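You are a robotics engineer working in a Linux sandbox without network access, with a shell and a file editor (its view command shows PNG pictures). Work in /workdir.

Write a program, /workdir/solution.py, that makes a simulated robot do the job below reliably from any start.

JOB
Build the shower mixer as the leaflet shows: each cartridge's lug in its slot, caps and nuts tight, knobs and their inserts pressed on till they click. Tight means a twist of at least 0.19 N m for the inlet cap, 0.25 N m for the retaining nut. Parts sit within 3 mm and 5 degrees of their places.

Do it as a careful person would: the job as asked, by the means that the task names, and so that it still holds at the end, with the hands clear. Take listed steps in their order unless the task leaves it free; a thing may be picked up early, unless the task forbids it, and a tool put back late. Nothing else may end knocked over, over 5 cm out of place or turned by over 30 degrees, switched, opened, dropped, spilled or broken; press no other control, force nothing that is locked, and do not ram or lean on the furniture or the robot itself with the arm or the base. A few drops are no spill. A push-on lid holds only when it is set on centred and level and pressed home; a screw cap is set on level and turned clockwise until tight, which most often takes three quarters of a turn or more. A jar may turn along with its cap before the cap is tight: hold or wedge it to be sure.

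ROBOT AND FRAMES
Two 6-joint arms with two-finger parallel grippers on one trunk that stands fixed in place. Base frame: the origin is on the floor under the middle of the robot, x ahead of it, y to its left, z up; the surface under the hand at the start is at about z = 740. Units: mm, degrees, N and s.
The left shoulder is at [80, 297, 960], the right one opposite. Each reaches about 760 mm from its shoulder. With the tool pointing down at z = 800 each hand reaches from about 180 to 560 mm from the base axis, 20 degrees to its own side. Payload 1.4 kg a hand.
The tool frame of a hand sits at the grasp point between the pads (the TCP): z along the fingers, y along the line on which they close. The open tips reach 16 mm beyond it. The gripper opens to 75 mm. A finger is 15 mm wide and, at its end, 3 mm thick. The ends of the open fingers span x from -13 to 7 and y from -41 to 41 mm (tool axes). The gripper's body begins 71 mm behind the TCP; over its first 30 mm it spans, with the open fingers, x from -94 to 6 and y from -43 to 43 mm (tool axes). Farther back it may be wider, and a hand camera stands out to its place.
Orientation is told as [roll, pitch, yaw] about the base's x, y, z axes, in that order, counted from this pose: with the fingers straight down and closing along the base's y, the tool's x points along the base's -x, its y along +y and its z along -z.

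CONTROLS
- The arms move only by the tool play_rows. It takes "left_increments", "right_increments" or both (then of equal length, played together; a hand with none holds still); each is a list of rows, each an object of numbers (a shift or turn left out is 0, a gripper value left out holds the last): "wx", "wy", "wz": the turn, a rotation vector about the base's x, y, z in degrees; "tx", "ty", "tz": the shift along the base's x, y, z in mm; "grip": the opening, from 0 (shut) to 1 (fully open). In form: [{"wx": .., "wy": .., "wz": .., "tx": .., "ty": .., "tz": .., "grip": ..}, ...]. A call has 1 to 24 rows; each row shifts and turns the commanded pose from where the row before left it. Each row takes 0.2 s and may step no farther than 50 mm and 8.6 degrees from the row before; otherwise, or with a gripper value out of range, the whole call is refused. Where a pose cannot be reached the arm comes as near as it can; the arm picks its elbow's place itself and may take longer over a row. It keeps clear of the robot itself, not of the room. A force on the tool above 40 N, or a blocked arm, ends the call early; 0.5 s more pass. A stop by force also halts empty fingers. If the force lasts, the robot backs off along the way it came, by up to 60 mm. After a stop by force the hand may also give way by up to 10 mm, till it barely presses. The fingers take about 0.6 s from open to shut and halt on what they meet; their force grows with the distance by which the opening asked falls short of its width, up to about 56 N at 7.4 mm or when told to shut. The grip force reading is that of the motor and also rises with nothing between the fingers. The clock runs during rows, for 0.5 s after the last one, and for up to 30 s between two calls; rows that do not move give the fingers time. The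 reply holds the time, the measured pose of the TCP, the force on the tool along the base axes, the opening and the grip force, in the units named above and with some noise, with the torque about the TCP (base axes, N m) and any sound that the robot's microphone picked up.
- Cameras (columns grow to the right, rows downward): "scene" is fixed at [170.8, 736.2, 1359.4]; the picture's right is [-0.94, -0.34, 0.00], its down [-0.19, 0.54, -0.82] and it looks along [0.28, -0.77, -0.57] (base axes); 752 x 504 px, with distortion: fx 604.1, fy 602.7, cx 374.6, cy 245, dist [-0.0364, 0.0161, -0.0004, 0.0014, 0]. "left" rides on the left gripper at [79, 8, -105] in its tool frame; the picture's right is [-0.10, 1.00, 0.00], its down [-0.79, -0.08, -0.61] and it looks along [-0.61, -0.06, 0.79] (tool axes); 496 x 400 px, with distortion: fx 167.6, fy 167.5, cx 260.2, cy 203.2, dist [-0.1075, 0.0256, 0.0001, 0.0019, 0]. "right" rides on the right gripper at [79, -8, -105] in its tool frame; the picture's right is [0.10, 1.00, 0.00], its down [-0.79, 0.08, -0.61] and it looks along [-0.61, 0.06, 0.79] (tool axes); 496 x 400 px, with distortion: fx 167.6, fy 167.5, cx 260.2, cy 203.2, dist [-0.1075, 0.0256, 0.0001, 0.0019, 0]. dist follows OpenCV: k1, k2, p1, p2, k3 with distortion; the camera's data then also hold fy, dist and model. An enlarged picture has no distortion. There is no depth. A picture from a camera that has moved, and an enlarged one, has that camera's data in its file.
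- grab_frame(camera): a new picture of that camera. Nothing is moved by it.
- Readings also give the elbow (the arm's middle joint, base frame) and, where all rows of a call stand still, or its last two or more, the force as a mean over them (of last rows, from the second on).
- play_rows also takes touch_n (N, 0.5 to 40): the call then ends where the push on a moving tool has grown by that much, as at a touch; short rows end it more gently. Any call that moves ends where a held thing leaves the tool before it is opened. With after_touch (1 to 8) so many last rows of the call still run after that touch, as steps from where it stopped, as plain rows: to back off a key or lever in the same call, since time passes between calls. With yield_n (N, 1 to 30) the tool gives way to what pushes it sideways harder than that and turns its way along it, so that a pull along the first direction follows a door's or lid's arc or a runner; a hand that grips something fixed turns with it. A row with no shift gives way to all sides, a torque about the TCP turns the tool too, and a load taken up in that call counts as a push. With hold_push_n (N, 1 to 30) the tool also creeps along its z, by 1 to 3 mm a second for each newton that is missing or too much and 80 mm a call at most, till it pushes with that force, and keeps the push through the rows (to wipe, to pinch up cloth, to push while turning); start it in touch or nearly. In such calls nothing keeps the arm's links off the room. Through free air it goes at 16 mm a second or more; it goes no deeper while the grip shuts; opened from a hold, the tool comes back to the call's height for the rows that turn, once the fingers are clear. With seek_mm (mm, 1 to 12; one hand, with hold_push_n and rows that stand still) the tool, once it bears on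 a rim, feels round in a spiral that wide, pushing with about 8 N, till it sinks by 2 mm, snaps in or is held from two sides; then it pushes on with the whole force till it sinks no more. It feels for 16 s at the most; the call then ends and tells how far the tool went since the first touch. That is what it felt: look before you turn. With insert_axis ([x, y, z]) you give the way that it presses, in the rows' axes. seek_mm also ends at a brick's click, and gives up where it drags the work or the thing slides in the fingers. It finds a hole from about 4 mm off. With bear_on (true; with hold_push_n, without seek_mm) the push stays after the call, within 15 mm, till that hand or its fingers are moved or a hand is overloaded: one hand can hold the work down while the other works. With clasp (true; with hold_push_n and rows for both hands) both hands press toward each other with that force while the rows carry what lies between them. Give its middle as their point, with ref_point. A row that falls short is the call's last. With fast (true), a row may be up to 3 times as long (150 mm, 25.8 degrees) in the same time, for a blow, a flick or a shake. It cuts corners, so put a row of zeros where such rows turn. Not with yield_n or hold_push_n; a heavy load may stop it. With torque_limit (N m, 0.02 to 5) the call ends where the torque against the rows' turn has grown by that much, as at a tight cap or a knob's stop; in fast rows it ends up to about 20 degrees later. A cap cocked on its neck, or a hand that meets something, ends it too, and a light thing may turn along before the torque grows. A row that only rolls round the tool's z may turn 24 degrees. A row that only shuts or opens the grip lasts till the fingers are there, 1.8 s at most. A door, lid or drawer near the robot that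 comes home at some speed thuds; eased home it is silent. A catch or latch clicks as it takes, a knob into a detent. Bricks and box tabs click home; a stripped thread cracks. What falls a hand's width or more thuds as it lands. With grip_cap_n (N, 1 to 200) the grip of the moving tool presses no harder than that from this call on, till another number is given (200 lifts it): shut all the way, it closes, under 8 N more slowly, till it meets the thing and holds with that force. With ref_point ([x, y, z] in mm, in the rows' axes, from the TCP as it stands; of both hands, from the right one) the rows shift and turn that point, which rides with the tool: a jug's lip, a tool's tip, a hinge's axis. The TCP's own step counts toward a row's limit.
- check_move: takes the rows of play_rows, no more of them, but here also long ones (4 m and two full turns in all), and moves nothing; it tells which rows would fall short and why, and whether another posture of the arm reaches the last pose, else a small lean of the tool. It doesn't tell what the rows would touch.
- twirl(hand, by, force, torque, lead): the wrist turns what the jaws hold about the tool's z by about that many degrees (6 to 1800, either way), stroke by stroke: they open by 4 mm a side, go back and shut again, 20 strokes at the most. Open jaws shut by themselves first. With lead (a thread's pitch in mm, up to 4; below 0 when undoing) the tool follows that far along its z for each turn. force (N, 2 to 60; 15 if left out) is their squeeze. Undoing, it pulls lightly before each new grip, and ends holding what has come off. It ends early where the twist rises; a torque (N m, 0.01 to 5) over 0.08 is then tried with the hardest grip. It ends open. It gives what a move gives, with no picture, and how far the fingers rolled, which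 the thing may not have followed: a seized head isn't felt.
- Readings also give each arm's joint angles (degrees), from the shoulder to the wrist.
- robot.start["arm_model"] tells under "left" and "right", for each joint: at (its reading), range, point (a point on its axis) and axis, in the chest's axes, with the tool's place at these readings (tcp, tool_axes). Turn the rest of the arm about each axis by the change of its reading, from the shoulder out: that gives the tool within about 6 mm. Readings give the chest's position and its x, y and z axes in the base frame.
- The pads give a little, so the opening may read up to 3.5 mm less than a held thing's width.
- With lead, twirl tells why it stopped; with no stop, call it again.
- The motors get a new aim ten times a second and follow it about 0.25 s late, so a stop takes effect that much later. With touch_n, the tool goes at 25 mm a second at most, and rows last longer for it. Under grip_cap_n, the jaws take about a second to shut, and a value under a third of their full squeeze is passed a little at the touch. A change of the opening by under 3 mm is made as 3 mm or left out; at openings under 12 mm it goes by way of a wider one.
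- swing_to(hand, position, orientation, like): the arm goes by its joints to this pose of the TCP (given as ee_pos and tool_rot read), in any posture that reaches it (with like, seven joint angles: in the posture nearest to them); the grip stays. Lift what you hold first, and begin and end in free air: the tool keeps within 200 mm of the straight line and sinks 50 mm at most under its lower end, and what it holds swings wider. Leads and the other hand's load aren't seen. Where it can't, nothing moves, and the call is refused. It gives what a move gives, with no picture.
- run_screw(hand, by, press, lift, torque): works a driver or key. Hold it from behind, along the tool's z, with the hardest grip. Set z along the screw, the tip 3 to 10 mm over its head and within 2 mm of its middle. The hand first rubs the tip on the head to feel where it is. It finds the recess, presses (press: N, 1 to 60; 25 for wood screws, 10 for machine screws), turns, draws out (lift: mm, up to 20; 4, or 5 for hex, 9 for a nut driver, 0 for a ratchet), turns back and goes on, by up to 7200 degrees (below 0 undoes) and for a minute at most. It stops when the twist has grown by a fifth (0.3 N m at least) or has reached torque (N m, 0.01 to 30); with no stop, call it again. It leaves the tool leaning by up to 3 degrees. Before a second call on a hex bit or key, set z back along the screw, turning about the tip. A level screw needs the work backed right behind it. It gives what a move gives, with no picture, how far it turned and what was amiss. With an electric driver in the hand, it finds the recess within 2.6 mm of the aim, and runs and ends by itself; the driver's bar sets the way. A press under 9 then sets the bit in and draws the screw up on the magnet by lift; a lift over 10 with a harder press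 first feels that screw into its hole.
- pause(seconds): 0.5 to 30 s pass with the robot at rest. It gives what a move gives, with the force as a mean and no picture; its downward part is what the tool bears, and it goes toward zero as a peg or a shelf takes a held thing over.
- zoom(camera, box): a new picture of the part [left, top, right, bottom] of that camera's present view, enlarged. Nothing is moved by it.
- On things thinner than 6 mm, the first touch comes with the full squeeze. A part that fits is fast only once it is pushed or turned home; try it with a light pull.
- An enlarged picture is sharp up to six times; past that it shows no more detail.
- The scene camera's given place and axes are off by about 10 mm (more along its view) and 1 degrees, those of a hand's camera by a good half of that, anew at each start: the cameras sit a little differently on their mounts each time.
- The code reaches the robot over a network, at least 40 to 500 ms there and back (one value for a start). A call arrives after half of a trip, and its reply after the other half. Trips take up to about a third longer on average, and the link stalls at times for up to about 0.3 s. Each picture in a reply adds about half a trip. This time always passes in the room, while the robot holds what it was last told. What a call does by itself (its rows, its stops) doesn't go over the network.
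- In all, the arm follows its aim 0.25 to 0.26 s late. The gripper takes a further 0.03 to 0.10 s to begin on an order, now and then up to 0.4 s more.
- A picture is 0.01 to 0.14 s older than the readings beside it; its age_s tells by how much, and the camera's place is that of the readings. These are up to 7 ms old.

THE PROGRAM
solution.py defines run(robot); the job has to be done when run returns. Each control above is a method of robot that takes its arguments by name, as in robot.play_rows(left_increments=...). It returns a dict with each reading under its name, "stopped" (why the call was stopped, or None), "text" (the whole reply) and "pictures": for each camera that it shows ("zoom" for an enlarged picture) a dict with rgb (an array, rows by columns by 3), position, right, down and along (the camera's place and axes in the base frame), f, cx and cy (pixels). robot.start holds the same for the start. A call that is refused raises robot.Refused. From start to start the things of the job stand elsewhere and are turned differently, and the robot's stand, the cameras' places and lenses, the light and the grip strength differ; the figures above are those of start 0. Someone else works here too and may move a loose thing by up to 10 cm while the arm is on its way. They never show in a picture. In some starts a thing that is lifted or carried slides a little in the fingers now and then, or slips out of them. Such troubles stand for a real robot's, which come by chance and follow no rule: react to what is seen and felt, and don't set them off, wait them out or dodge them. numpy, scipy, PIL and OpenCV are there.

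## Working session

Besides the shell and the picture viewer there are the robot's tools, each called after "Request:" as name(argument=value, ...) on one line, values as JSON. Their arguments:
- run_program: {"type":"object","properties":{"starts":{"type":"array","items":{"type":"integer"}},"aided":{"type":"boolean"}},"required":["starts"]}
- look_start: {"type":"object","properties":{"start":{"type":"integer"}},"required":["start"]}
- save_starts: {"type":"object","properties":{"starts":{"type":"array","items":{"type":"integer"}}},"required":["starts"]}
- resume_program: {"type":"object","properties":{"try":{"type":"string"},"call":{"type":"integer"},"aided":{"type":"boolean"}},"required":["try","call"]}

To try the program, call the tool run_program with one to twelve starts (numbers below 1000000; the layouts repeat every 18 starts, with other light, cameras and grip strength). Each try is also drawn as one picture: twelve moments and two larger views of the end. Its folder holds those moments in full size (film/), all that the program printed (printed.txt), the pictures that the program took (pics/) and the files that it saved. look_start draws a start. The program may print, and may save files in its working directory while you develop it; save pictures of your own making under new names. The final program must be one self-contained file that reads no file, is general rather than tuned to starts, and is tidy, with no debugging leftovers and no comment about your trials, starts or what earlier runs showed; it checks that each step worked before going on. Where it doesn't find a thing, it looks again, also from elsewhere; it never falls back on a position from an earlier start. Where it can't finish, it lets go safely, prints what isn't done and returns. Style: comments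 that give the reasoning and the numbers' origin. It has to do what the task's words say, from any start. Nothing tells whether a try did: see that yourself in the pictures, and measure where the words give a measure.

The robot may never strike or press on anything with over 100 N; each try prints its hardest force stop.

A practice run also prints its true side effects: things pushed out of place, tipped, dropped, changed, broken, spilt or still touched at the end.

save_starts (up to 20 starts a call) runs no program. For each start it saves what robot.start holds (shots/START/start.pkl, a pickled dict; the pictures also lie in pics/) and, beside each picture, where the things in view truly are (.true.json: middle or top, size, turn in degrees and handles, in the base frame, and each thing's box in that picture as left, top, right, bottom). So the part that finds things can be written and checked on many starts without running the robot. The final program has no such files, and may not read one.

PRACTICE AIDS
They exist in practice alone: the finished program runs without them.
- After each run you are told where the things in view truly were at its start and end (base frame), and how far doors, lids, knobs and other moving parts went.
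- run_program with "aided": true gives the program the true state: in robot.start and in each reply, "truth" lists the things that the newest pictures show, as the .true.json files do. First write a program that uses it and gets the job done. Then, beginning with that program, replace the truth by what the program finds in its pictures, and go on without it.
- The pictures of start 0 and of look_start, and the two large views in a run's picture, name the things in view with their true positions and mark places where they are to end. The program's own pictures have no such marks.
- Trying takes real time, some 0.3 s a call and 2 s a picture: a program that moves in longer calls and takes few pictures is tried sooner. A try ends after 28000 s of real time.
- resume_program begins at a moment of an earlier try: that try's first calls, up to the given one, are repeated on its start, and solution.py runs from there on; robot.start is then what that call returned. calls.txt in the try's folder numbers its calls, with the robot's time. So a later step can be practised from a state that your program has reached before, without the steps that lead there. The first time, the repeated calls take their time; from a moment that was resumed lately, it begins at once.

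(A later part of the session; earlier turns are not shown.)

```bash
cd /workdir; cat src/07_skills.py
```

```text
# ---------------------------------------------------------------------------------------------
# Handling the parts.
# ---------------------------------------------------------------------------------------------

class Moved(Trouble):
    """A loose part is not where it was."""


class Step:
    """A part's place on the mixer, as heights of its foot on the axis at y.

    At `rim` it first meets its place, at `caught` it has surely gone in, at `seat` it is home.
    `host` is the kind of part that it goes on, where that can stand a little off the axis.
    """

    def __init__(self, kind, y, rim, caught, seat, host=None, twist=None):
        self.kind, self.y, self.rim, self.caught, self.seat = kind, y, rim, caught, seat
        self.host, self.twist = host, twist

    def at(self, z):
        return np.array([0.0, self.y, z])


STEM_TOP = 106.3
# The leaflet's steps in its order. The heights follow from the parts' measures.
STEPS = [Step(VALVE, y, INLET_TOP, 53, 26) for y in (INLET_Y, -INLET_Y)]
STEPS += [Step(FILTER, y, INLET_TOP, 53, 41) for y in (INLET_Y, -INLET_Y)]
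STEPS += [Step(CAP, y, INLET_TOP, 55.2, 49.3, twist=0.19) for y in (INLET_Y, -INLET_Y)]
STEPS += [Step(THERMOSTAT, SEAT_Y, SEAT_TOP, 62.7, 26.3), Step(DIVERTER, -SEAT_Y, SEAT_TOP, 62.7, 38)]
STEPS += [Step(NUT, y, SEAT_TOP, 63.3, 57.4, twist=0.25) for y in (SEAT_Y, -SEAT_Y)]
STEPS += [Step(RING, SEAT_Y, STEM_TOP, 103, 70.3, THERMOSTAT)]
STEPS += [Step(SLEEVE, y, 70.1, 67, 48.5) for y in (SEAT_Y, -SEAT_Y)]
STEPS += [Step(PLATE, 0, 90.2, 87.5, 74.3, SLEEVE),
          Step(HEAT_KNOB, SEAT_Y, STEM_TOP, 105, 91, THERMOSTAT),
          Step(FLOW_KNOB, -SEAT_Y, STEM_TOP, 105, 91, DIVERTER),
          Step(RED_INSERT, SEAT_Y, 122.6, 121, 116, HEAT_KNOB),
          Step(BLUE_INSERT, -SEAT_Y, 117, 115.4, 110.4, FLOW_KNOB)]

# Where a part is aimed on each try: (toward the robot, to the left) of its place. Lowered on a
# rim, the soft arm slides outward, so a part aimed a little short is swept across its place.
AIMS = [(1.2, 0), (2.7, 0), (-0.3, 0), (1.5, 1.4), (1.5, -1.4), (4.2, 0), (-1.8, 0)]
HOVER = 7           # the gap that the rocking of a settling arm needs
PUSHES = (16, 22, 28, 33, 37)   # push fits take up to 25 N, the joints' friction up to 12 more
PITCH = 1.6         # of both threads: they sink 4.7 mm in three turns


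class Fitter(Bench):

    # Taking hold and letting go.

    def zero_in(self, hand, part, doubt):
        """A close look at a loose part, which also tells the hand its height over the table."""
        picture, cover = hand.look(part.box(2.5 * doubt) if part.kind is not PLATE else
                                   part.pose(corners_of((-40, -75, 0), (40, 75, 9)))), self.mixer()
        fit = hand.sight(picture, part.kind.shape, part.pose, part.pose.p,
                         spread_of((doubt, doubt, 0.1), (0.1, 0.1, doubt / 2)), 3, cover)
        sure = fit.support * colour_match(picture, Part(part.kind, fit.pose), cover)
        log(' see', part.kind.name, sure, fit.twist)  #D
        snap(picture, [(part.kind.shape, fit.pose)], 'see %.2f' % sure)  #D
        if sure < SURE - 0.05:
            return False
        part.pose = on_foot(hand.learn(fit))
        return True

    def pick(self, move):
        """Takes a loose part from the table, looking again at each stage of the way."""
        hand, part, kind = move.hand, move.part, move.part.kind
        turn = move.first - (yaw_of(part.pose) if kind is PLATE else 0)

        def grasp(gap=0.0):
            yaw = turn + (yaw_of(part.pose) if kind is PLATE else 0)
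            return grasp_pose(part.pose.p + gap * EZ, kind.hold, yaw, move.lean)

        hand.open(kind.opening)
        behind = -50 * rot(move.first * EZ)[:, 0]
        view = hand.within_reach(self.off_the_robot(hand, grasp(115 - kind.hold).shifted(behind)))
        self.travel(hand, view)
        if not self.review(hand, part.pose.p):
            raise Moved()
        self.travel(hand, hand.within_reach(grasp(kind.height - kind.hold + 25)))
        found = self.zero_in(hand, part, 5)
        if found:
            hand.go(grasp(10), settle=True)
            found = self.zero_in(hand, part, 2)
        if found:
            hand.slide(grasp())
            log(' down', grasp().twist_to(hand.tool), hand.force)  #D
            standing = upright(part.pose.p, yaw_of(grasp()))
            found = hand.shut(kind)
            log(' shut', hand.width, hand.reply[hand.side + '_gripper_force'])  #D
        self.loose.remove(part)
        if not found:
            hand.open(kind.opening)
            self.travel(hand, view)
            self.review(hand, part.pose.p)
            raise Moved()
        hand.load, hand.held, hand.in_step = part, hand.tool.inverse() @ standing, False
        hand.held.p[1] = 0      # the fingers centre it
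        self.rise(hand, 35)
        self.check_hold(hand)

    def check_hold(self, hand, picture=None):
        """Measures anew how the part sits in the fingers, since it may have slid."""
        kind, tool = hand.load.kind, hand.tool
        if not -5 < hand.width - kind.width < 3:
            raise Trouble(f"the {kind.name} has slipped out of the fingers")
        part = Part(kind, hand.load_pose)
        picture = picture or hand.look(part.box(8))
        tool = hand.tool
        turn = np.kron(np.eye(2), tool.R)
        fits = [Fit([picture], kind.shape, tool @ hand.held, turn @ spread @ turn.T,
                    part.pose(kind.hold * EZ), self.mixer()).search(tries).refine()
                for spread, tries in ((spread_of((1.2, 0.4, 1.2), (1, 2, 1)), 1),
                                      (spread_of((4, 0.6, 4), (2, 8, 2)), 5))]
        fit = fits[int(fits[1].support > fits[0].support + 0.03)]
        log(' hold', fits[0].support, fits[1].support, turn.T @ fit.twist, hand.width)  #D
        if fit is fits[1]: snap(picture, [(kind.shape, fit.pose)], 'SLID')  #D
        if fit.support < SURE - 0.1:
            raise Trouble(f"the {kind.name} is not seen in the fingers")
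        hand.held = tool.inverse() @ fit.pose

    def let_go(self, hand, kind, top):
        """Opens, and rises till the fingertips are over the height `top`."""
        hand.open(kind.opening)
        hand.load, hand.in_step = None, False
        self.rise(hand, max(0, top + 28 - hand.tool.p[2]))

    def put_down(self, hand, spot, yaw):
        part = hand.load
        self.travel(hand, hand.carrying(spot + 14 * EZ, yaw), settle=True)
        self.check_hold(hand)
        hand.slide(hand.carrying(spot - 2 * EZ, yaw), step=2.5, rest=1)
        part.pose = on_foot(hand.load_pose)
        self.let_go(hand, part.kind, part.kind.height)
        self.loose.append(part)

    def shift(self, move, spot):
        log('SHIFT', move.part.kind.name, move.hand.side, move.lean, move.first, move.last, move.strain, spot)  #D
        self.pick(move)
        self.put_down(move.hand, spot, move.last)

    def fetch(self, step):
        """Gets a part for this step into a hand that can put it on. Gives the move.

        Where no one hand reaches both ends, or only awkwardly, the part is set down between the
        arms first. Where another part stands in the way of the hand, that is moved.
        """
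        goal = Pose(step.at(step.rim))
        for _ in range(8):
            parts = [part for part in self.loose if part.kind is step.kind]
            if not parts:
                self.look_for(step.kind)
                continue
            # Of two alike, the one further to that side is taken.
            part = max(parts, key=lambda part: part.pose.p[1] * np.sign(step.y))
            move = self.plan_move(part, goal)
            strain, first_move, spot = self.plan_shift(part, goal) if move.strain > 8 else (np.inf,) * 3
            try:
                if strain + 4 < move.strain:
                    self.shift(first_move, spot)
                elif move.strain < np.inf:
                    log('PICK', part.kind.name, part.pose.p, move.hand.side, move.lean, move.first, move.last, move.strain)  #D
                    self.pick(move)
                    return move
                else:
                    self.clear_way(part)
            except Moved:
                log('MOVED')  #D
                continue
        raise Trouble(f"the {step.kind.name} could not be picked up")

    def clear_way(self, part):
        for other in sorted(self.loose, key=lambda other: np.linalg.norm(other.pose.p - part.pose.p)):
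            if other is not part and self.plan_move(part, part.pose, [other]).strain < np.inf:
                strain, move, spot = self.plan_shift(other)
                if strain < np.inf:
                    return self.shift(move, spot)
        raise Trouble(f"no hand can get at the {part.kind.name}")

    def take_hold(self, hand, part, yaw, lean):
        """Grips a part that is on the mixer."""
        kind = part.kind
        hand.open(kind.opening)
        hand.held = grasp_pose(np.zeros(3), kind.hold, 0, lean).inverse()
        self.travel(hand, hand.carrying(part.pose.p + 10 * EZ, yaw), settle=True)
        self.fix(hand, self.surroundings(part.pose.p, kind), shape_of([part], edges=False))
        hand.slide(hand.carrying(part.pose.p, yaw))
        if not hand.shut(kind):
            raise Trouble(f"the {kind.name} is not between the fingers")

    # Setting a part on its place.

    @staticmethod
    def surroundings(foot, kind):
        """What a picture has to hold: the part, and enough of the mixer to place the camera."""
        half, middle = (115, 0) if kind is PLATE else (48, foot[1] - 12 * np.sign(foot[1]))
        return corners_of((-30, middle - half, max(foot[2] - 55, 15)),
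                          (25, middle + half, foot[2] + min(kind.height, 40)))

    def look_at_place(self, hand):
        """One picture tells both where the mixer is and how the part sits in the fingers."""
        part = Part(hand.load.kind, hand.load_pose)
        picture = self.fix(hand, self.surroundings(part.pose.p, part.kind), shape_of([part], edges=False))
        self.check_hold(hand, picture)
        snap(picture, [(self.mixer(), Pose()), (part.kind.shape, hand.load_pose)], 'place')  #D
        return picture

    def hover(self, hand, foot, yaw):
        for _ in range(3):
            hand.go(hand.carrying(foot, yaw), settle=True)
            self.look_at_place(hand)
            log(' hover', upright(foot, yaw).twist_to(hand.load_pose))  #D
            if np.linalg.norm((hand.load_pose.p - foot)[:2]) < 1.3:
                break

    def centre_of(self, hand, step, picture):
        """The point on the table under the place's true middle. Stems lean and sleeves float."""
        hosts = [part for part in self.fitted if part.kind is step.host]
        cover = shape_of([Part(step.kind, hand.load_pose)] + [p for p in self.fitted if p not in hosts])
        for host in hosts:
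            fit = Fit([picture], host.kind.shape, host.pose, spread_of((0.6, 0.6, 0.3), (0.8, 0.8, 0.1)),
                      host.pose.p, cover).search().refine()
            log(' host', fit.support, fit.twist, fit.pose(host.kind.height * EZ))  #D
            if fit.support > SURE:
                host.pose = fit.pose
        tops = [host.pose(host.kind.height * EZ) for host in hosts] or [step.at(0)]
        return np.mean(tops, axis=0) * (1, 1, 0)

    def set_on(self, hand, step, yaw):
        """Lowers the part till it has gone into its place. Gives the point under its axis."""
        over_stem = step.kind in (NUT, SLEEVE, PLATE)
        entry = STEM_TOP if over_stem else step.rim
        self.travel(hand, hand.carrying(step.at(entry + 22), yaw), settle=True)
        centre = self.centre_of(hand, step, self.look_at_place(hand))
        inward = hand.inward(centre)
        if step.kind is NUT:        # its hole clears the stem by under 4 mm
            self.hover(hand, centre + (entry + HOVER) * EZ, yaw)
            hand.slide(hand.carrying(centre + (step.rim + HOVER) * EZ, yaw))
        for toward, aside in AIMS:
            aim = centre + toward * inward + aside * np.cross(inward, EZ)
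            self.hover(hand, aim + (step.rim + HOVER) * EZ, yaw)
            hand.slide(hand.carrying(aim + (step.rim - 6) * EZ, yaw), step=2, rest=1)
            log(' SET', step.kind.name, toward, aside, hand.load_pose.p - centre, 'caught', step.caught, hand.force, truth(step))  #D
            if hand.load_pose.p[2] < step.caught:
                return centre
            self.rise(hand, HOVER + 2)
        raise Trouble(f"the {step.kind.name} would not go into its place")

    def lower(self, hand, step, centre):
        """Takes a loosely fitting part as far down as the fingers can go with it."""
        if step.kind in (RING, SLEEVE):
            hand.slide(hand.carrying(centre + (step.seat + 1) * EZ, yaw_of(hand.tool)), rest=1)
            log(' lowered', hand.load_pose.p, hand.force)  #D

    def press(self, hand, step, centre, depth, forces=PUSHES):
        """Pushes ever harder till the part clicks or is down to a depth. Tells whether it clicked."""
        yaw = yaw_of(hand.tool)
        for force in forces:
            z = hand.load_pose.p[2]
            heights = np.linspace(z, min(z, depth), max(4, int((z - depth) / 3)))
            hand.push([hand.carrying(centre + height * EZ, yaw) for height in heights], force, centre)
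            heard = [line for line in hand.reply["text"].lower().splitlines() if "heard" in line]
            log(' push', force, hand.load_pose.p - centre, hand.force, heard, hand.width, truth(step))  #D
            if any("snap" in line or "click" in line for line in heard):
                return True
            if step.host is None and hand.load_pose.p[2] < depth + 1.5:
                break
        return False

    # Turning.

    def swing(self, hand, foot, yaw, step=5.0, **options):
        """Turns the hand about the upright through a foot. Gives why it stopped."""
        start = yaw_of(hand.tool)
        yaws = np.linspace(start, yaw, int(abs(yaw - start) / step) + 2)
        return hand.follow([hand.carrying(foot, yaw) for yaw in yaws], **options)

    def regrip(self, hand, kind, foot, yaw):
        hand.open(kind.opening)
        self.swing(hand, foot, yaw, step=7.5)
        if not hand.shut(kind):
            raise Trouble(f"the {kind.name} is not between the fingers")

    def tighten(self, step, part):
        """Screws a cap or nut down stroke by stroke. Tells whether it is tight.

        A stop a little over the twist asked for tells that the thread has bottomed. It counts
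        only when a new grip, with twice that twist, hardly turns it further.
        """
        hand, lean, first, last = self.plan_turning(part)
        log('TURN', hand.side, lean, first, last)  #D
        part.pose = Pose(step.at(part.pose.p[2]))
        self.take_hold(hand, part, first, lean)
        z, turned, bottomed, tight = part.pose.p[2], 0.0, False, False
        while not tight and turned < 1800:
            before = yaw_of(hand.tool)
            stopped = self.swing(hand, step.at(z - 1), last, step=3 if bottomed else 4.5, rest=2,
                                 torque_limit=step.twist * (2.1 if bottomed else 1.25))
            stroke = before - yaw_of(hand.tool)
            log('  stroke', stroke, turned + stroke, hand.load_pose.p, hand.torque, stopped and stopped[:30])  #D
            tight = bottomed and bool(stopped) and stroke < 30
            turned, bottomed = turned + max(stroke, 20), bool(stopped)
            z = max(step.seat, z - PITCH * stroke / 360)
            if not tight:
                self.regrip(hand, step.kind, step.at(z), first - 20 * bottomed)
        self.let_go(hand, step.kind, z + step.kind.height if step.kind is CAP else STEM_TOP)
        return tight

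    def find_lug(self, hand, step):
        """The direction in which a cartridge's orange lug points, or None if it is hidden."""
        part = Part(step.kind, Pose(step.at(hand.load_pose.p[2])))
        picture = self.fix(hand, self.surroundings(part.pose.p + 15 * EZ, step.kind),
                           shape_of([part], edges=False))
        pose = Fit([picture], step.kind.shape, part.pose, spread_of((0.5, 0.5, 2), (1, 1, 0.1)),
                   step.at(SEAT_TOP), self.mixer()).search().refine().pose
        top = LUG_TOP[step.kind]
        marks = np.array([(x, y, top + z) for x, z in ((14.4, 0), (15.7, -1.5), (15.7, -4.5))
                          for y in (-2, -1, 0, 1, 2)])
        angles = np.arange(-180, 180)
        points = np.vstack([upright((0, 0, 0), angle)(marks) for angle in angles])
        seen = ~step.kind.shape.hides(points, pose.inverse()(picture.camera.p))
        tints = picture.tints_at(pose(points))
        orange = np.clip((tints[:, 0] - 0.27) / 0.15, 0, 1) * (tints[:, 1] > 0.15)
        scores = (orange * (seen & picture.shows(pose(points)))).reshape(len(angles), -1).sum(1)
        snap(picture, [(step.kind.shape, pose)], 'lug')  #D
        stash(picture, hand, 'lug', step=STEPS.index(step), truth=truth(step))  #D
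        log(' lug', angles[scores.argmax()], scores.max(), pose.p, truth(step))  #D
        if scores.max() < 2:
            return None
        weights = np.maximum(scores - scores.max() / 2, 0)
        return np.degrees(np.angle(weights @ np.exp(1j * np.radians(angles))))

    def seat_cartridge(self, step, part):
        """Turns a cartridge in its bore till the lug is over the slot, then pushes it home."""
        hand, lean, first, last = self.plan_turning(part)
        log('TURN', hand.side, lean, first, last)  #D
        part.pose = Pose(step.at(part.pose.p[2]))
        self.take_hold(hand, part, (first + last) / 2, lean)
        misses = iter((0, 3, -3, 6, -6))
        aim = SLOT + next(misses)
        for _ in range(16):
            lug, foot, yaw = self.find_lug(hand, step), step.at(hand.load_pose.p[2]), yaw_of(hand.tool)
            turn = 90 if lug is None else wrap(aim - lug)
            if abs(turn) < 2:
                self.press(hand, step, step.at(0), step.seat, PUSHES[1:4])
                miss = next(misses, None)
                if hand.load_pose.p[2] < step.seat + 3 or miss is None:
                    break
                aim = SLOT + miss
                continue
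            if not last <= yaw + turn <= first:
                # Gripped anew so that the stroke ends where the arm pushes best: in the middle.
                yaw = np.clip((first + last) / 2 - turn, last, first)
                self.regrip(hand, step.kind, foot, yaw)
            self.swing(hand, foot, np.clip(yaw + turn, last, first), step=4, rest=1)
        self.let_go(hand, step.kind, STEM_TOP + 10)


SLOT = 180          # the slots face the robot; 8 mm wide for a 5 mm lug, they allow 5 degrees
LUG_TOP = {THERMOSTAT: 37.0, DIVERTER: 25.5}
LUG_HEIGHT = 7.5
```

```bash
cd /workdir; cat src/08_job.py; cat dev/dbg.py; cat dev/build.sh
```

```text
# ---------------------------------------------------------------------------------------------
# The job.
# ---------------------------------------------------------------------------------------------

class Job(Fitter):

    def depth_in_inlet(self, picture, step):
        """How high a valve or filter stands, from where the colour of its top shows in the bore."""
        kind, eye, best = step.kind, picture.camera.p, (0.0, None)
        disc = np.mgrid[-8:8:0.4, -8:8:0.4, 0:1].reshape(3, -1).T
        disc = disc[np.linalg.norm(disc, axis=1) < (5.3 if kind is VALVE else 7.3)]
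        for z in np.arange(step.seat - 3, step.rim + 1, 0.25):
            points = disc + step.at(z + kind.height)
            rays = eye - points
            at_rim = points + rays * np.maximum(INLET_TOP - points[:, 2:], 0) / rays[:, 2:]
            points = points[np.linalg.norm((at_rim - step.at(0))[:, :2], axis=1) < 8.5]
            if len(points):
                tints = picture.tints_at(points)
                tints[:, 2] = kind.colour[2].mean()       # it is dark in there
                best = max(best, (np.mean(2 * kind.likeness(tints) - 1) * len(points) / len(disc), z))
        log(' depth', best)  #D
        return Part(kind, Pose(step.at(best[1]))) if best[0] > 0.1 else None

    def inspect(self, step):
        """Looks how the part sits on its place. Gives it, or None if it is not there."""
        kind = step.kind
        hand = self.busy or self.hands[int(step.y < 0)]
        # Only a steep view sees down the inlet.
        height = 175 if kind in (VALVE, FILTER) else max(step.seat + kind.height, STEM_TOP) + 30
        hand.open(max(kind.opening, 45))
        self.travel(hand, hand.within_reach(
            grasp_pose(step.at(0), height, hand.heading(step.at(0)), 22)))
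        swept = shape_of([Part(kind, Pose(step.at(z))) for z in (step.seat, step.rim)], edges=False)
        picture = self.fix(hand, self.surroundings(step.at(step.seat + 15), kind)
                           + (kind in (THERMOSTAT, DIVERTER, VALVE, FILTER)) * 25 * EZ,
                           None if kind in (VALVE, FILTER) else swept)
        stash(picture, hand, 'inspect', step=STEPS.index(step), truth=truth(step), fitted=[(p.pose.p, p.pose.R) for p in self.fitted])  #D
        if kind in (VALVE, FILTER):
            part = self.depth_in_inlet(picture, step)
            snap(picture, [(kind.shape, part.pose)] if part else [], 'inspect')  #D
            return part
        mixer, best = self.mixer(), (0.0, None)
        for z in np.linspace(step.seat, step.rim, int((step.rim - step.seat) / 4) + 2):
            fit = Fit([picture], kind.shape, Pose(step.at(z)), spread_of((0.8, 0.8, 2), (2, 2, 0.5)),
                      step.at(z + kind.height / 2), mixer).search().refine()
            part = Part(kind, fit.pose)
            colour = 1 if kind in (THERMOSTAT, DIVERTER, SLEEVE) else colour_match(picture, part, mixer)
            if fit.support * colour > best[0]:
                best = (fit.support * colour, part)
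        log(' inspect', best[0], best[1] and best[1].pose.p - step.at(step.seat), best[1] and tilt_of(best[1].pose), truth(step))  #D
        snap(picture, [(kind.shape, best[1].pose)] if best[1] else [], 'inspect %.2f' % best[0])  #D
        return best[1] if best[0] > SURE else None

    def nudge(self, step, part):
        """Taps down, with the shut fingers, a loosely fitting part that has stuck on its way."""
        kind = step.kind
        points = corners_of((0, -70, 9), (0, 70, 9)) if kind is PLATE else kind.patch
        if kind in (VALVE, FILTER):
            points = np.array([kind.height * EZ])
        elif kind is SLEEVE:
            points = kind.patch * (2.1, 2.1, 1)
        points = part.pose(points)
        point = points[points[:, 2].argmax()]
        hand = min(self.hands, key=lambda hand: np.linalg.norm(point - hand.stand(FOOT[hand.side])))
        lean = next((lean for lean in sorted(LEANS) if hand.reaches(
            hand.angles_for(grasp_pose(point, 0, hand.heading(point), lean)), 25)), LEANS[-1])
        axes = tool_axes(hand.heading(point), lean)
        touch = Pose(point - axes @ (7, 0, 16), axes)
        hand.play_rows([{"grip": 0.0}], grip_cap_n=10)
        self.travel(hand, touch.shifted(10 * EZ), settle=True)
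        hand.slide(touch.shifted(-2 * EZ), step=2)
        hand.push([hand.tool] * 3, 8, point)
        self.rise(hand, 30)

    def bring(self, step):
        """Fetches a part and sets it on. Tells whether it clicked."""
        move = self.fetch(step)
        hand, kind, clicked = move.hand, step.kind, False
        centre = self.set_on(hand, step, move.last)
        if kind in LUG_TOP:
            self.press(hand, step, centre, step.seat + LUG_HEIGHT + 4, PUSHES[:4])
        elif kind in CLICKING:
            clicked = self.press(hand, step, centre, step.seat)
        elif step.twist:
            # The thread is started before the fingers let go.
            self.swing(hand, centre + (step.rim - 8) * EZ, move.last - 25, rest=1, torque_limit=0.3)
            log(' started', hand.load_pose.p - centre, truth(step))  #D
        else:
            self.lower(hand, step, centre)
        top = hand.load_pose.p[2] + kind.height
        self.let_go(hand, kind, max(top, STEM_TOP) if abs(step.y) < 50 else top)
        return clicked

    def finish(self, step, part):
        """Works on a part that is on its place but not yet home. Tells whether it is made fast."""
        if step.twist:
            return self.tighten(step, part)
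        if step.kind in CLICKING:
            hand, lean, first, last = self.plan_turning(part)
            self.take_hold(hand, part, (first + last) / 2, lean)
            self.press(hand, step, part.pose.p * (1, 1, 0), step.seat, PUSHES[2:])
            self.let_go(hand, step.kind, step.rim + step.kind.height)
            return True
        if step.kind in LUG_TOP:
            self.seat_cartridge(step, part)
        else:
            self.nudge(step, part)
        return False

    def recover(self):
        """Gets the working hand empty and clear after a trouble."""
        hand = self.busy
        if hand.load and hand.width > hand.load.kind.width - 5:
            self.rise(hand, 45)
            spot = self.free_spot(hand)
            self.put_down(hand, spot, hand.heading(spot))
        else:
            hand.load = None
            hand.open(hand.width + 16)
            self.rise(hand, 50)

    def free_spot(self, hand):
        spots = np.mgrid[-230:-80:15, -200:201:15, 0:1].reshape(3, -1).T.astype(float)
        free = np.minimum(self.obstacles().distance(spots + 5 * EZ), 70)
        return spots[np.argmax(free - np.linalg.norm(spots - hand.stand((400, hand.outward * 80, 740)), axis=1) / 8)]

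    def do(self, step):
        part, fast, reason = None, False, "it did not go home"
        for attempt in range(8):
            try:
                fast = self.finish(step, part) if part else self.bring(step)
            except Trouble as trouble:
                log('TROUBLE', trouble, truth(step))  #D
                reason = str(trouble)
                self.recover()
            part = self.inspect(step)
            if part and (fast or not (step.twist or step.kind in CLICKING)):
                slack = 8 if step.kind is VALVE else 1.7
                if part.pose.p[2] < step.seat + slack and tilt_of(part.pose) < 4:
                    self.fitted.append(part)
                    return
        raise Trouble(reason)

    def build(self):
        pictures = []
        for hand in self.get_ready():
            pictures += self.scan(hand)
        self.take_stock(pictures)
        self.carry_on()

    def carry_on(self):
        for step in STEPS[len(self.fitted):]:
            checkpoint(self)  #D
            self.do(step)
        self.park(self.busy)


CLICKING = (HEAT_KNOB, FLOW_KNOB, RED_INSERT, BLUE_INSERT)


def run(robot):
    robot = spy(robot)  #D
    if RESUME: return resume(robot)  #D
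    job = Job(robot)
    job.build()


# ---- development hooks (never part of the final program)
import pickle, time, sys, types
LOG = open('log.txt', 'w'); T0 = time.process_time(); RESUME = None
class G: robot = None; shots = 0; stash = 0
def log(*a):
    print(*[np.round(np.asarray(x, float), 2).tolist() if isinstance(x, (np.ndarray, float, np.floating)) else x for x in a], file=LOG, flush=True)
class Spy:
    def __init__(s, robot): s.robot, s.start, s.n, s.last, s.t, s.Refused = robot, robot.start, 0, [], 0, robot.Refused
    def __getattr__(s, name):
        def call(**k):
            s.n += 1; r = getattr(s.robot, name)(**k); s.t = r.get('time_s', s.t)
            if r.get('truth'): s.last = r['truth']
            odd = [l for l in r.get('text', '').split('\n') if 'heard' in l or 'short' in l or 'slid' in l or 'left the' in l]
            if odd: log('   TEXT', s.n, ' '.join(odd)[:250])
            return r
        return call
def spy(robot): G.robot = Spy(robot); return G.robot
def truth(step):
    c = [t for t in G.robot.last if t['name'] in step.kind.name]
    return 'T ' + ' '.join('%s/%s/%s' % ([int(t['centre'][0]), int(t['centre'][1]), t['foot_top_z'][0] - 740], t['yaw'], t['tilt']) for t in c if t['foot_top_z'][0] > 745 or t['tilt'] > 3)
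def snap(pic, shapes, name):
    im = cv2.convertScaleAbs(np.ascontiguousarray(pic.rgb[:, :, ::-1]), alpha=1.3)
    for sh, pose in shapes:
        pts = pose(sh.edges(pose.inverse()(pic.camera.p), 1.5)[0])
        for u in pic.pixels(pts[pic.shows(pts)]): cv2.circle(im, (int(u[0] * 16), int(u[1] * 16)), 8, (255, 255, 0), -1, cv2.LINE_AA, 4)
    G.shots += 1; im = cv2.rotate(im, cv2.ROTATE_180); cv2.putText(im, '%d %s' % (G.shots, name), (4, 22), 0, .8, (0, 255, 0), 2, cv2.LINE_AA)
    cv2.imwrite('s%03d.jpg' % G.shots, im); log('    [s%d]' % G.shots)
def stash(p, h, tag, **extra):
    with open('stash.pkl', 'ab') as f:
        pickle.dump(dict(rgb=cv2.imencode('.png', p.rgb.astype(np.uint8))[1], f=p.f, cx=p.centre[0], cy=p.centre[1], cam=(p.camera.p, p.camera.R), tool=((p.camera @ h.mount.inverse()).p, (p.camera @ h.mount.inverse()).R), side=h.side, tag=tag, w=h.width, wood=p.wood, all=G.robot.last, **extra), f)
def _pack(v):
    if isinstance(v, Pose): return ('@pose', v.p, v.R)
    if isinstance(v, Part): return ('@part', v.kind.name, v.pose.p, v.pose.R)
    if isinstance(v, list): return [_pack(x) for x in v]
    return v
def _unpack(v):
    if isinstance(v, tuple) and isinstance(v[0], str):
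        return Pose(*v[1:]) if v[0] == '@pose' else Part(next(s.kind for s in STEPS if s.kind.name == v[1]), Pose(*v[2:]))
    return [_unpack(x) for x in v] if isinstance(v, list) else v
def checkpoint(job):
    k = len(job.fitted)
    pickle.dump(dict(n=G.robot.n, hands=[{a: _pack(v) for a, v in h.__dict__.items() if a != 'robot' and a != 'reply'} for h in job.hands], loose=_pack(job.loose), fitted=_pack(job.fitted), busy=job.busy and job.busy.side), open('ck%d.pkl' % k, 'wb'))
    log('=== STEP', k, STEPS[k].kind.name, 'call', G.robot.n, 'time', G.robot.t, 'cpu', time.process_time() - T0)
def restore(path, robot=None):
    d = pickle.load(open(path, 'rb')); job = Job.__new__(Job); job.hands = []
    for st in d['hands']:
        h = Hand.__new__(Hand); h.__dict__.update({k: _unpack(v) for k, v in st.items()}); h.robot = robot; job.hands.append(h)
    job.loose, job.fitted = _unpack(d['loose']), _unpack(d['fitted']); job.busy = next((h for h in job.hands if h.side == d['busy']), None)
    if robot: robot.n = d['n']
    return job
def resume(robot): restore(RESUME, robot).carry_on()
#!/bin/bash
# dev build: build.sh [checkpoint]; final build: build.sh final
cd /workdir
if [ "$1" = final ]; then cat src/0*.py | grep -v '#D$' > solution.py
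else cat src/0*.py dev/dbg.py > solution.py; [ -n "$1" ] && echo "RESUME = '/workdir/$1'" >> solution.py; fi
python3 -m py_compile solution.py && echo built
```

```bash
cd /workdir; cat src/01_geometry.py src/02_vision.py
```

```text
import itertools
from collections import namedtuple

import cv2
import numpy as np
from scipy.spatial import ConvexHull
from scipy.spatial.transform import Rotation

# ---------------------------------------------------------------------------------------------
# Geometry. Lengths are in mm, angles in degrees.
# ---------------------------------------------------------------------------------------------

EX, EY, EZ = np.eye(3)
TOOL_DOWN = np.diag([-1.0, 1.0, -1.0])      # the tool's axes at roll = pitch = yaw = 0


def unit(v):
    return v / (np.linalg.norm(v, axis=-1, keepdims=True) + 1e-12)


def wrap(angle):
    return (angle + 180.0) % 360.0 - 180.0


def rot(vector):
    """The matrix of a rotation vector."""
    return cv2.Rodrigues(np.radians(np.asarray(vector, float)))[0]


def rot_vector(matrix):
    return Rotation.from_matrix(matrix).as_rotvec(degrees=True)


def rot_between(a, b):
    """The shortest rotation that takes the direction a to b."""
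    axis = np.cross(a, b)
    return rot(unit(axis) * np.degrees(np.arctan2(np.linalg.norm(axis), a @ b)))


def tool_axes(yaw, lean):
    """The tool heading toward `yaw`, its fingers `lean` ahead of straight down, closing level."""
    return rot(yaw * EZ) @ rot(-lean * EY) @ TOOL_DOWN


class Pose:
    """A rigid placement: a @ b chains two, and calling one maps points."""

    def __init__(self, p=(0, 0, 0), R=None):
        self.p = np.array(p, float)
        self.R = np.eye(3) if R is None else R

    def __matmul__(self, other):
        return Pose(self(other.p), self.R @ other.R)

    def __call__(self, points):
        return np.asarray(points, float) @ self.R.T + self.p

    def inverse(self):
        return Pose(-self.p @ self.R, self.R.T)

    def shifted(self, shift):
        return Pose(self.p + shift, self.R)

    def moved(self, twist, pivot=None):
        """Turned by twist[3:] about the pivot (its own origin if none), shifted by twist[:3]."""
        pivot = self.p if pivot is None else pivot
        turn = rot(twist[3:])
        return Pose(pivot + turn @ (self.p - pivot) + twist[:3], turn @ self.R)

    def twist_to(self, other):
        return np.r_[other.p - self.p, rot_vector(other.R @ self.R.T)]


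def upright(p, yaw=0.0):
    return Pose(p, rot(yaw * EZ))


def yaw_of(pose):
    """The heading of a part or of the tool: both have their y axis level and to their left."""
    return np.degrees(np.arctan2(-pose.R[0, 1], pose.R[1, 1]))


def tilt_of(pose):
    return np.degrees(np.arccos(np.clip(pose.R[2, 2], -1, 1)))


def corners_of(low, high):
    return np.array(list(itertools.product(*zip(low, high))), float)


# The arm, from robot.start["arm_model"]: the first axis stands at FOOT, the shoulder lies 20 mm
# out from it, then come upper arm, forearm, the link to the wrist's centre, and the hand, whose
# TCP lies 43 mm beside the last axis. The elbow reads 13.76 when it is straight.
FOOT = {"left": np.array([60.0, 300.0, 960.0]), "right": np.array([60.0, -300.0, 960.0])}
SHOULDER, UPPER_ARM, FOREARM, WRIST, HAND, HAND_OFFSET = 20.0, 264.0, 252.3, 73.9, 167.0, 43.0
ELBOW_STRAIGHT = 13.76


def arm_angles(side, pose):
    """The six joint angles that put the tool at a base-frame pose, or stretch it toward there."""
    x, z = pose.R[:, 0], pose.R[:, 2]
    centre = pose.p - HAND * z - HAND_OFFSET * x - FOOT[side]
    azimuth = np.arctan2(centre[1], centre[0])
    out = np.array([np.cos(azimuth), np.sin(azimuth), 0.0])
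    pitch = np.arctan2(z @ out, -z[2])
    r = centre @ out - WRIST * np.sin(pitch) - SHOULDER
    h = centre[2] + WRIST * np.cos(pitch)
    cos_bend = (r * r + h * h - UPPER_ARM ** 2 - FOREARM ** 2) / (2 * UPPER_ARM * FOREARM)
    bend = np.arccos(np.clip(cos_bend, -1, 1))
    upper = np.arctan2(r, h) - np.arctan2(FOREARM * np.sin(bend), UPPER_ARM + FOREARM * np.cos(bend))
    swing = np.arcsin(z[1] * out[0] - z[0] * out[1])
    ahead = np.cos(pitch) * out + np.sin(pitch) * EZ
    spin = np.arctan2(np.cross(ahead, x) @ z, -ahead @ x)
    angles = np.degrees([azimuth, upper, bend, np.pi - pitch - upper - bend, swing, spin])
    return angles + ELBOW_STRAIGHT * np.array([0, 0, 1, -1, 0, 0])


def arm_chain(side, q):
    """A point on each joint's axis, the axes, and the tool's pose, for the joint angles q."""
    heading = rot(q[0] * EZ)
    across = heading[:, 1]
    slope = q[1] + q[2] - ELBOW_STRAIGHT
    shoulder = FOOT[side] + SHOULDER * heading[:, 0]
    elbow = shoulder + UPPER_ARM * rot(q[1] * across)[:, 2]
    wrist = elbow + FOREARM * rot(slope * across)[:, 2]
    R = rot((slope + q[3] + ELBOW_STRAIGHT - 180) * across) @ heading @ TOOL_DOWN
    centre, fifth = wrist + WRIST * R[:, 2], -R[:, 0]
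    R = rot(q[4] * fifth) @ R
    sixth = -R[:, 2]
    R = rot(q[5] * sixth) @ R
    return (np.array([FOOT[side], shoulder, elbow, wrist, centre, centre]),
            np.array([EZ, across, across, across, fifth, sixth]),
            Pose(centre + HAND * R[:, 2] + HAND_OFFSET * R[:, 0], R))


# ---------------------------------------------------------------------------------------------
# Shapes, and laying their edges on a picture.
# ---------------------------------------------------------------------------------------------

class Shape:
    """Cylinders and convex blocks that hide things, and circles and lines that show as edges."""

    def __init__(self):
        self.cylinders = []     # (foot, axis, radius, height, whether its outline is an edge)
        self.blocks = []        # one row (outward normal, offset) for each face
        self.circles = []       # (centre, axis, radius)
        self.lines = []         # (from, to)

    def lathe(self, steps, marks=(), at=(0, 0, 0), axis=EZ, edges=True):
        """Adds a turned piece: steps are (radius, from, to), marks further circles (radius, at)."""
        at = np.array(at, float)
        self.cylinders += [(at + low * axis, axis, r, high - low, edges) for r, low, high in steps]
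        if edges:
            rims = {(r, z) for r, low, high in steps for z in (low, high)}
            self.circles += [(at + z * axis, axis, r) for r, z in sorted(rims) + list(marks)]
        return self

    def block(self, corners):
        self.blocks.append(np.unique(np.round(ConvexHull(corners).equations, 6), axis=0))
        return self

    def box(self, low, high, edges=True):
        corners = corners_of(low, high)
        if edges:
            self.lines += [(corners[i], corners[i | bit])
                           for i in range(8) for bit in (1, 2, 4) if not i & bit]
        return self.block(corners)

    def add(self, other, pose=Pose(), edges=True):
        R = pose.R
        self.cylinders += [(pose(c), R @ a, r, h, e and edges) for c, a, r, h, e in other.cylinders]
        for faces in other.blocks:
            normals = faces[:, :3] @ R.T
            self.blocks.append(np.c_[normals, faces[:, 3] - normals @ pose.p])
        if edges:
            self.circles += [(pose(c), R @ a, r) for c, a, r in other.circles]
            self.lines += [(pose(a), pose(b)) for a, b in other.lines]
        return self

    def _spans(self, start, step, grow):
        """For each solid, grown by `grow`: where the lines start + t * step enter and leave it."""
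        for foot, axis, radius, height, _ in self.cylinders:
            offset = start - foot
            z, dz = offset @ axis, step @ axis + 1e-9
            a = (step * step).sum(-1) - dz * dz + 1e-6
            b = (offset * step).sum(-1) - z * dz
            disc = b * b - a * ((offset * offset).sum(-1) - z * z - (radius + grow) ** 2)
            root = np.sqrt(np.maximum(disc, 0))
            t0, t1 = (-grow - z) / dz, (height + grow - z) / dz
            yield (np.maximum((-b - root) / a, np.minimum(t0, t1)),
                   np.minimum((-b + root) / a, np.maximum(t0, t1)))
        for faces in self.blocks:
            rate = step @ faces[:, :3].T + 1e-9
            t = (grow - faces[:, 3] - start @ faces[:, :3].T) / rate
            yield np.where(rate < 0, t, -np.inf).max(-1), np.where(rate > 0, t, np.inf).min(-1)

    def hides(self, points, eye, grow=-0.25):
        """Which points the shape hides from the eye. It shrinks a little to spare its own edges."""
        hidden = np.zeros(len(points), bool)
        for enter, leave in self._spans(points, eye - points, grow):
            hidden |= np.maximum(enter, 0) < np.minimum(leave, 1)
        return hidden

    def distance(self, points):
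        """How far each point lies outside the shape."""
        nearest = np.full(len(points), 1e3)
        for foot, axis, radius, height, _ in self.cylinders:
            offset = points - foot
            z = offset @ axis
            beside = np.sqrt(np.maximum((offset * offset).sum(1) - z * z, 0)) - radius
            beyond = np.maximum(-z, z - height)
            outside = np.hypot(np.maximum(beside, 0), np.maximum(beyond, 0))
            nearest = np.minimum(nearest, outside + np.minimum(np.maximum(beside, beyond), 0))
        for faces in self.blocks:
            nearest = np.minimum(nearest, (points @ faces[:, :3].T + faces[:, 3]).max(1))
        return nearest

    def edges(self, eye, gap):
        """Points about `gap` apart on the edges that the eye sees, and the edges' directions."""
        points, tangents, lines = [], [], list(self.lines)
        for foot, axis, radius, height, outlined in self.cylinders:
            if outlined:
                toward = eye - foot - ((eye - foot) @ axis) * axis
                cos = min(radius / np.linalg.norm(toward), 1.0)
                beside = np.sqrt(1 - cos * cos) * np.cross(axis, unit(toward))
                for sign in (1, -1):
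                    start = foot + radius * (cos * unit(toward) + sign * beside)
                    lines.append((start, start + height * axis))
        for centre, axis, radius in self.circles:
            count = max(16, int(2 * np.pi * radius / gap))
            angle = np.arange(count)[:, None] * 2 * np.pi / count
            u = unit(np.cross(axis, EY if abs(axis[1]) < 0.9 else EX))
            v = np.cross(axis, u)
            points.append(centre + radius * (np.cos(angle) * u + np.sin(angle) * v))
            tangents.append(np.cos(angle) * v - np.sin(angle) * u)
        for start, end in lines:
            count = max(1, int(np.linalg.norm(end - start) / gap))
            points.append(start + (np.arange(count)[:, None] + 0.5) / count * (end - start))
            tangents.append(np.tile(unit(end - start), (count, 1)))
        points, tangents = np.vstack(points), np.vstack(tangents)
        seen = ~self.hides(points, eye)
        return points[seen], tangents[seen]


class Picture:
    """An enlarged picture (so without distortion). The camera's axes: right, down, along.

    `fingers` is the gripper's shape in the camera's frame, `wood` the tints of the table's top.
    """

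    def __init__(self, data, camera, fingers=None, wood=(0, 0, 0)):
        self.rgb = np.asarray(data["rgb"], np.float32)
        self.f, self.centre = data["f"], np.array([data["cx"], data["cy"]])
        self.size = np.array(self.rgb.shape[1::-1])
        self.camera, self.fingers, self.wood = camera, fingers or Shape(), wood
        self._cache = {}

    def pixels(self, points):
        local = (np.asarray(points, float) - self.camera.p) @ self.camera.R
        return self.centre + self.f * local[..., :2] / np.maximum(local[..., 2:], 1.0)

    def rays(self, pixels):
        flat = (np.asarray(pixels, float) - self.centre) / self.f
        return unit(np.concatenate([flat, np.ones_like(flat[..., :1])], -1) @ self.camera.R.T)

    def shows(self, points, margin=3):
        uv, local = self.pixels(points), self.camera.inverse()(points)
        shown = (local[:, 2] > 20) & np.all((uv > margin) & (uv < self.size - 1 - margin), axis=1)
        shown[shown] = ~self.fingers.hides(local[shown], np.zeros(3), 1.0)
        return shown

    def detail(self, point):
        """Pixels to the millimetre there."""
        return self.f / np.linalg.norm(point - self.camera.p)

    def normals(self, points, tangents):
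        """Where edge points fall in the picture, and the directions across the edges there."""
        uv = self.pixels(points)
        along = unit(self.pixels(points + 0.1 * tangents) - uv)
        return uv, np.stack([-along[..., 1], along[..., 0]], -1)

    @staticmethod
    def sample(image, uv):
        grid = np.asarray(uv, np.float32).reshape(-1, uv.shape[-2], 2)
        values = cv2.remap(image, grid, None, cv2.INTER_LINEAR, borderMode=cv2.BORDER_REPLICATE)
        return values.reshape(uv.shape[:-1] + image.shape[2:])

    def tints(self):
        """The logs of red over green, of green over blue and of green, at each pixel."""
        if "tints" not in self._cache:
            logs = np.log(cv2.GaussianBlur(self.rgb, (0, 0), 0.8) + 10)
            self._cache["tints"] = np.dstack([-np.diff(logs, axis=2), logs[..., 1]])
        return self._cache["tints"]

    def tints_at(self, points):
        """Taken over those of the table's wood, so that the camera's colour cast drops out."""
        return self.sample(self.tints(), self.pixels(points)) - self.wood

    def gradients(self, blur):
        """Colour gradients. Taking the root evens out the grain between light and dark."""
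        if blur not in self._cache:
            smooth = cv2.GaussianBlur(np.sqrt(self.rgb + 8), (0, 0), blur)
            self._cache[blur] = [cv2.Sobel(smooth, -1, *d, scale=1 / 8) for d in ((1, 0), (0, 1))]
        return self._cache[blur]

    def nearest_edges(self, uv, normals, spread):
        """How far along each normal the likeliest edge lies, and how sure that is (0 to 1)."""
        step = max(0.5, spread / 3)
        offsets = np.arange(-9, 10) * step
        along = np.stack([-normals[:, 1], normals[:, 0]], 1)[:, None]
        across = normals[:, None]
        at = uv[:, None] + offsets[:, None] * across
        gx, gy = (sum(self.sample(g, at + k * along) for k in (-1.5, 0, 1.5)) / 3
                  for g in self.gradients(0.8 if spread < 2.5 else 1.5))
        power = np.maximum(np.linalg.norm(gx * across[..., :1] + gy * across[..., 1:], axis=2)
                           - np.linalg.norm(gx * along[..., :1] + gy * along[..., 1:], axis=2), 0)
        before, here, after = power[:, :-2], power[:, 1:-1], power[:, 2:]
        where = offsets[1:-1] + step * np.clip(
            0.5 * (before - after) / np.minimum(before - 2 * here + after, -1e-6), -0.5, 0.5)
        clear = here ** 2 / (here ** 2 + GRAIN ** 2) * np.sqrt(np.minimum(here / (6 * GRAIN), 1))
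        weight = clear * ((here >= before) & (here > after)) * np.exp(-0.5 * (where / spread) ** 2)
        total = weight.sum(1)
        return (weight * where).sum(1) / (total + 1e-9), total / (total + 0.25)

    def edge_maps(self):
        """For eight directions: how clearly an edge runs across that direction at each pixel."""
        if "maps" not in self._cache:
            gx, gy = self.gradients(1.0)
            maps = []
            for angle in np.arange(8) * np.pi / 8:
                c, s = float(np.cos(angle)), float(np.sin(angle))
                power = np.maximum(np.linalg.norm(gx * c + gy * s, axis=2)
                                   - 1.5 * np.linalg.norm(gy * c - gx * s, axis=2), 0)
                maps.append(cv2.GaussianBlur(power / (power + GRAIN), (0, 0), 1.2))
            self._cache["maps"] = np.array(maps)
        return self._cache["maps"]

    def place_scores(self, points, tangents, shifts):
        """How well the edge points lie on edges when all are moved by each of the shifts."""
        bins = self._bins(self.normals(points, tangents)[1])
        local = ((points - self.camera.p) @ self.camera.R)[:, None] + shifts @ self.camera.R
        uv = np.rint(self.centre + self.f * local[..., :2] / local[..., 2:]).astype(int)
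        uv = np.clip(uv, 0, self.size - 1)
        return self.edge_maps()[bins[:, None], uv[..., 1], uv[..., 0]].mean(0)

    @staticmethod
    def _bins(normals):
        return np.round(np.arctan2(normals[:, 1], normals[:, 0]) * 8 / np.pi).astype(int) % 8

    def shift_scores(self, uv, normals, reach):
        """How well the edge points lie on edges when all are shifted by up to `reach` pixels."""
        maps = np.pad(self.edge_maps(), ((0, 0), (reach, reach), (reach, reach)))
        scores = np.zeros((2 * reach + 1, 2 * reach + 1), np.float32)
        for b, (x, y) in zip(self._bins(normals), np.round(uv).astype(int)):
            scores += maps[b, y:y + 2 * reach + 1, x:x + 2 * reach + 1]
        return scores / len(uv)


GRAIN = 0.12    # the gradient that the cameras' grain and the wood's figure reach on their own


class Fit:
    """Lays a shape's edges on pictures, starting from a pose with a known covariance.

    The covariance is that of a twist about `pivot`. `cover` is a shape, in the pictures' frame,
    behind which edges are ignored. Gives pose, twist, information (the inverse covariance that
    the pictures alone yield), count (of edge points) and support (the share found on an edge).
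    """

    def __init__(self, pictures, shape, pose, covariance, pivot, cover=None):
        self.pictures, self.shape, self.start = pictures, shape, pose
        self.pivot, self.cover = pivot, cover or Shape()
        self.covariance, self.prior = covariance, np.linalg.inv(covariance)
        self.twist, self.information = np.zeros(6), np.zeros((6, 6))
        self.support, self.count = 0.0, 0

    @property
    def pose(self):
        return self.start.moved(self.twist, self.pivot)

    def _edges(self, picture, gap):
        """The shape's visible edge points, `gap` pixels apart, in its own frame."""
        pose, eye = self.pose, picture.camera.p
        points, tangents = self.shape.edges(pose.inverse()(eye), gap / picture.detail(pose.p))
        keep = picture.shows(pose(points))
        keep[keep] = ~self.cover.hides(pose(points[keep]), eye, 1.0)
        return points[keep], tangents[keep]

    def _slopes(self, picture, points):
        """How the points' pixels change with the twist."""
        arm = points - self.pivot - self.twist[:3]
        moves = [np.tile(e, (len(points), 1)) for e in np.eye(3)]
        moves += [np.radians(np.cross(e, arm)) for e in np.eye(3)]
        uv = picture.pixels(points)
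        return np.stack([(picture.pixels(points + 0.01 * m) - uv) / 0.01 for m in moves], -1)

    def search(self, tries=1):
        """Slides the edges over the first picture, for an error too large for refine.

        With several tries it also varies what a slide cannot mend, such as distance and roll.
        """
        picture = self.pictures[0]
        points, tangents = self._edges(picture, 5)
        if len(points) < 10:
            return self
        slopes = self._slopes(picture, self.pose(points))
        slide = slopes.mean(0)
        spread = slide @ self.covariance @ slide.T
        gain = self.covariance @ slide.T @ np.linalg.inv(spread)
        reach = int(np.clip(3 * np.sqrt(np.linalg.eigvalsh(spread)[-1]), 4, 120))
        shifts = np.stack(np.meshgrid(*[np.arange(-reach, reach + 1)] * 2), -1)
        unlikely = np.einsum("...i,ij,...j", shifts, np.linalg.inv(spread), shifts)
        values, vectors = np.linalg.eigh(self.covariance - gain @ slide @ self.covariance)
        root = vectors * np.sqrt(np.maximum(values, 0))
        modes = root @ np.linalg.svd((slopes - slide).reshape(-1, 6) @ root, False)[2][:2].T
        steps = np.linspace(-2, 2, tries) if tries > 1 else [0]
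        best = -np.inf
        for amounts in itertools.product(steps, steps):
            twist = modes @ amounts
            pose = self.start.moved(twist, self.pivot)
            seen = picture.shows(pose(points))
            if seen.sum() < 10:
                continue
            scores = picture.shift_scores(
                *picture.normals(pose(points[seen]), tangents[seen] @ pose.R.T), reach)
            # The penalty only breaks ties: three standard deviations cost about a twentieth.
            scores = scores * seen.mean() - 0.005 * (unlikely + np.dot(amounts, amounts))
            if scores.max() > best:
                best = scores.max()
                self.twist = twist + gain @ shifts.reshape(-1, 2)[scores.argmax()]
        return self

    def refine(self, spreads=(4, 2.5, 1.6, 1.1)):
        """Pulls each edge point to the nearest edge, within a shrinking spread of pixels."""
        for spread in spreads:
            edges = [self._edges(picture, 3) for picture in self.pictures]
            self.count = sum(len(points) for points, _ in edges)
            if self.count < 10:
                self.support = 0.0
                return self
            for _ in range(4):
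                rows, misses, weights, pose = [], [], [], self.pose
                for picture, (points, tangents) in zip(self.pictures, edges):
                    if len(points):
                        uv, normals = picture.normals(pose(points), tangents @ pose.R.T)
                        miss, weight = picture.nearest_edges(uv, normals, spread)
                        slopes = self._slopes(picture, pose(points))
                        rows.append(np.einsum("ni,nij->nj", normals, slopes))
                        misses.append(miss)
                        weights.append(weight)
                rows, miss, weight = map(np.concatenate, (rows, misses, weights))
                # Neighbouring points share their errors (chamfers, highlights), so together
                # they count as no more than 60 measurements of 0.7 pixels each.
                trust = weight * min(1.0, 60 / (weight.sum() + 1e-9)) / 0.7 ** 2
                self.information = rows.T @ (rows * trust[:, None])
                self.twist = self.twist + np.linalg.solve(
                    self.information + self.prior,
                    rows.T @ (trust * miss) - self.prior @ self.twist)
            self.support = weight.mean()
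        return self


def spread_of(shift, turn):
    """The covariance of a twist with these standard deviations along and about x, y and z."""
    return np.diag(np.r_[np.broadcast_to(shift, 3), np.broadcast_to(turn, 3)].astype(float) ** 2)
```

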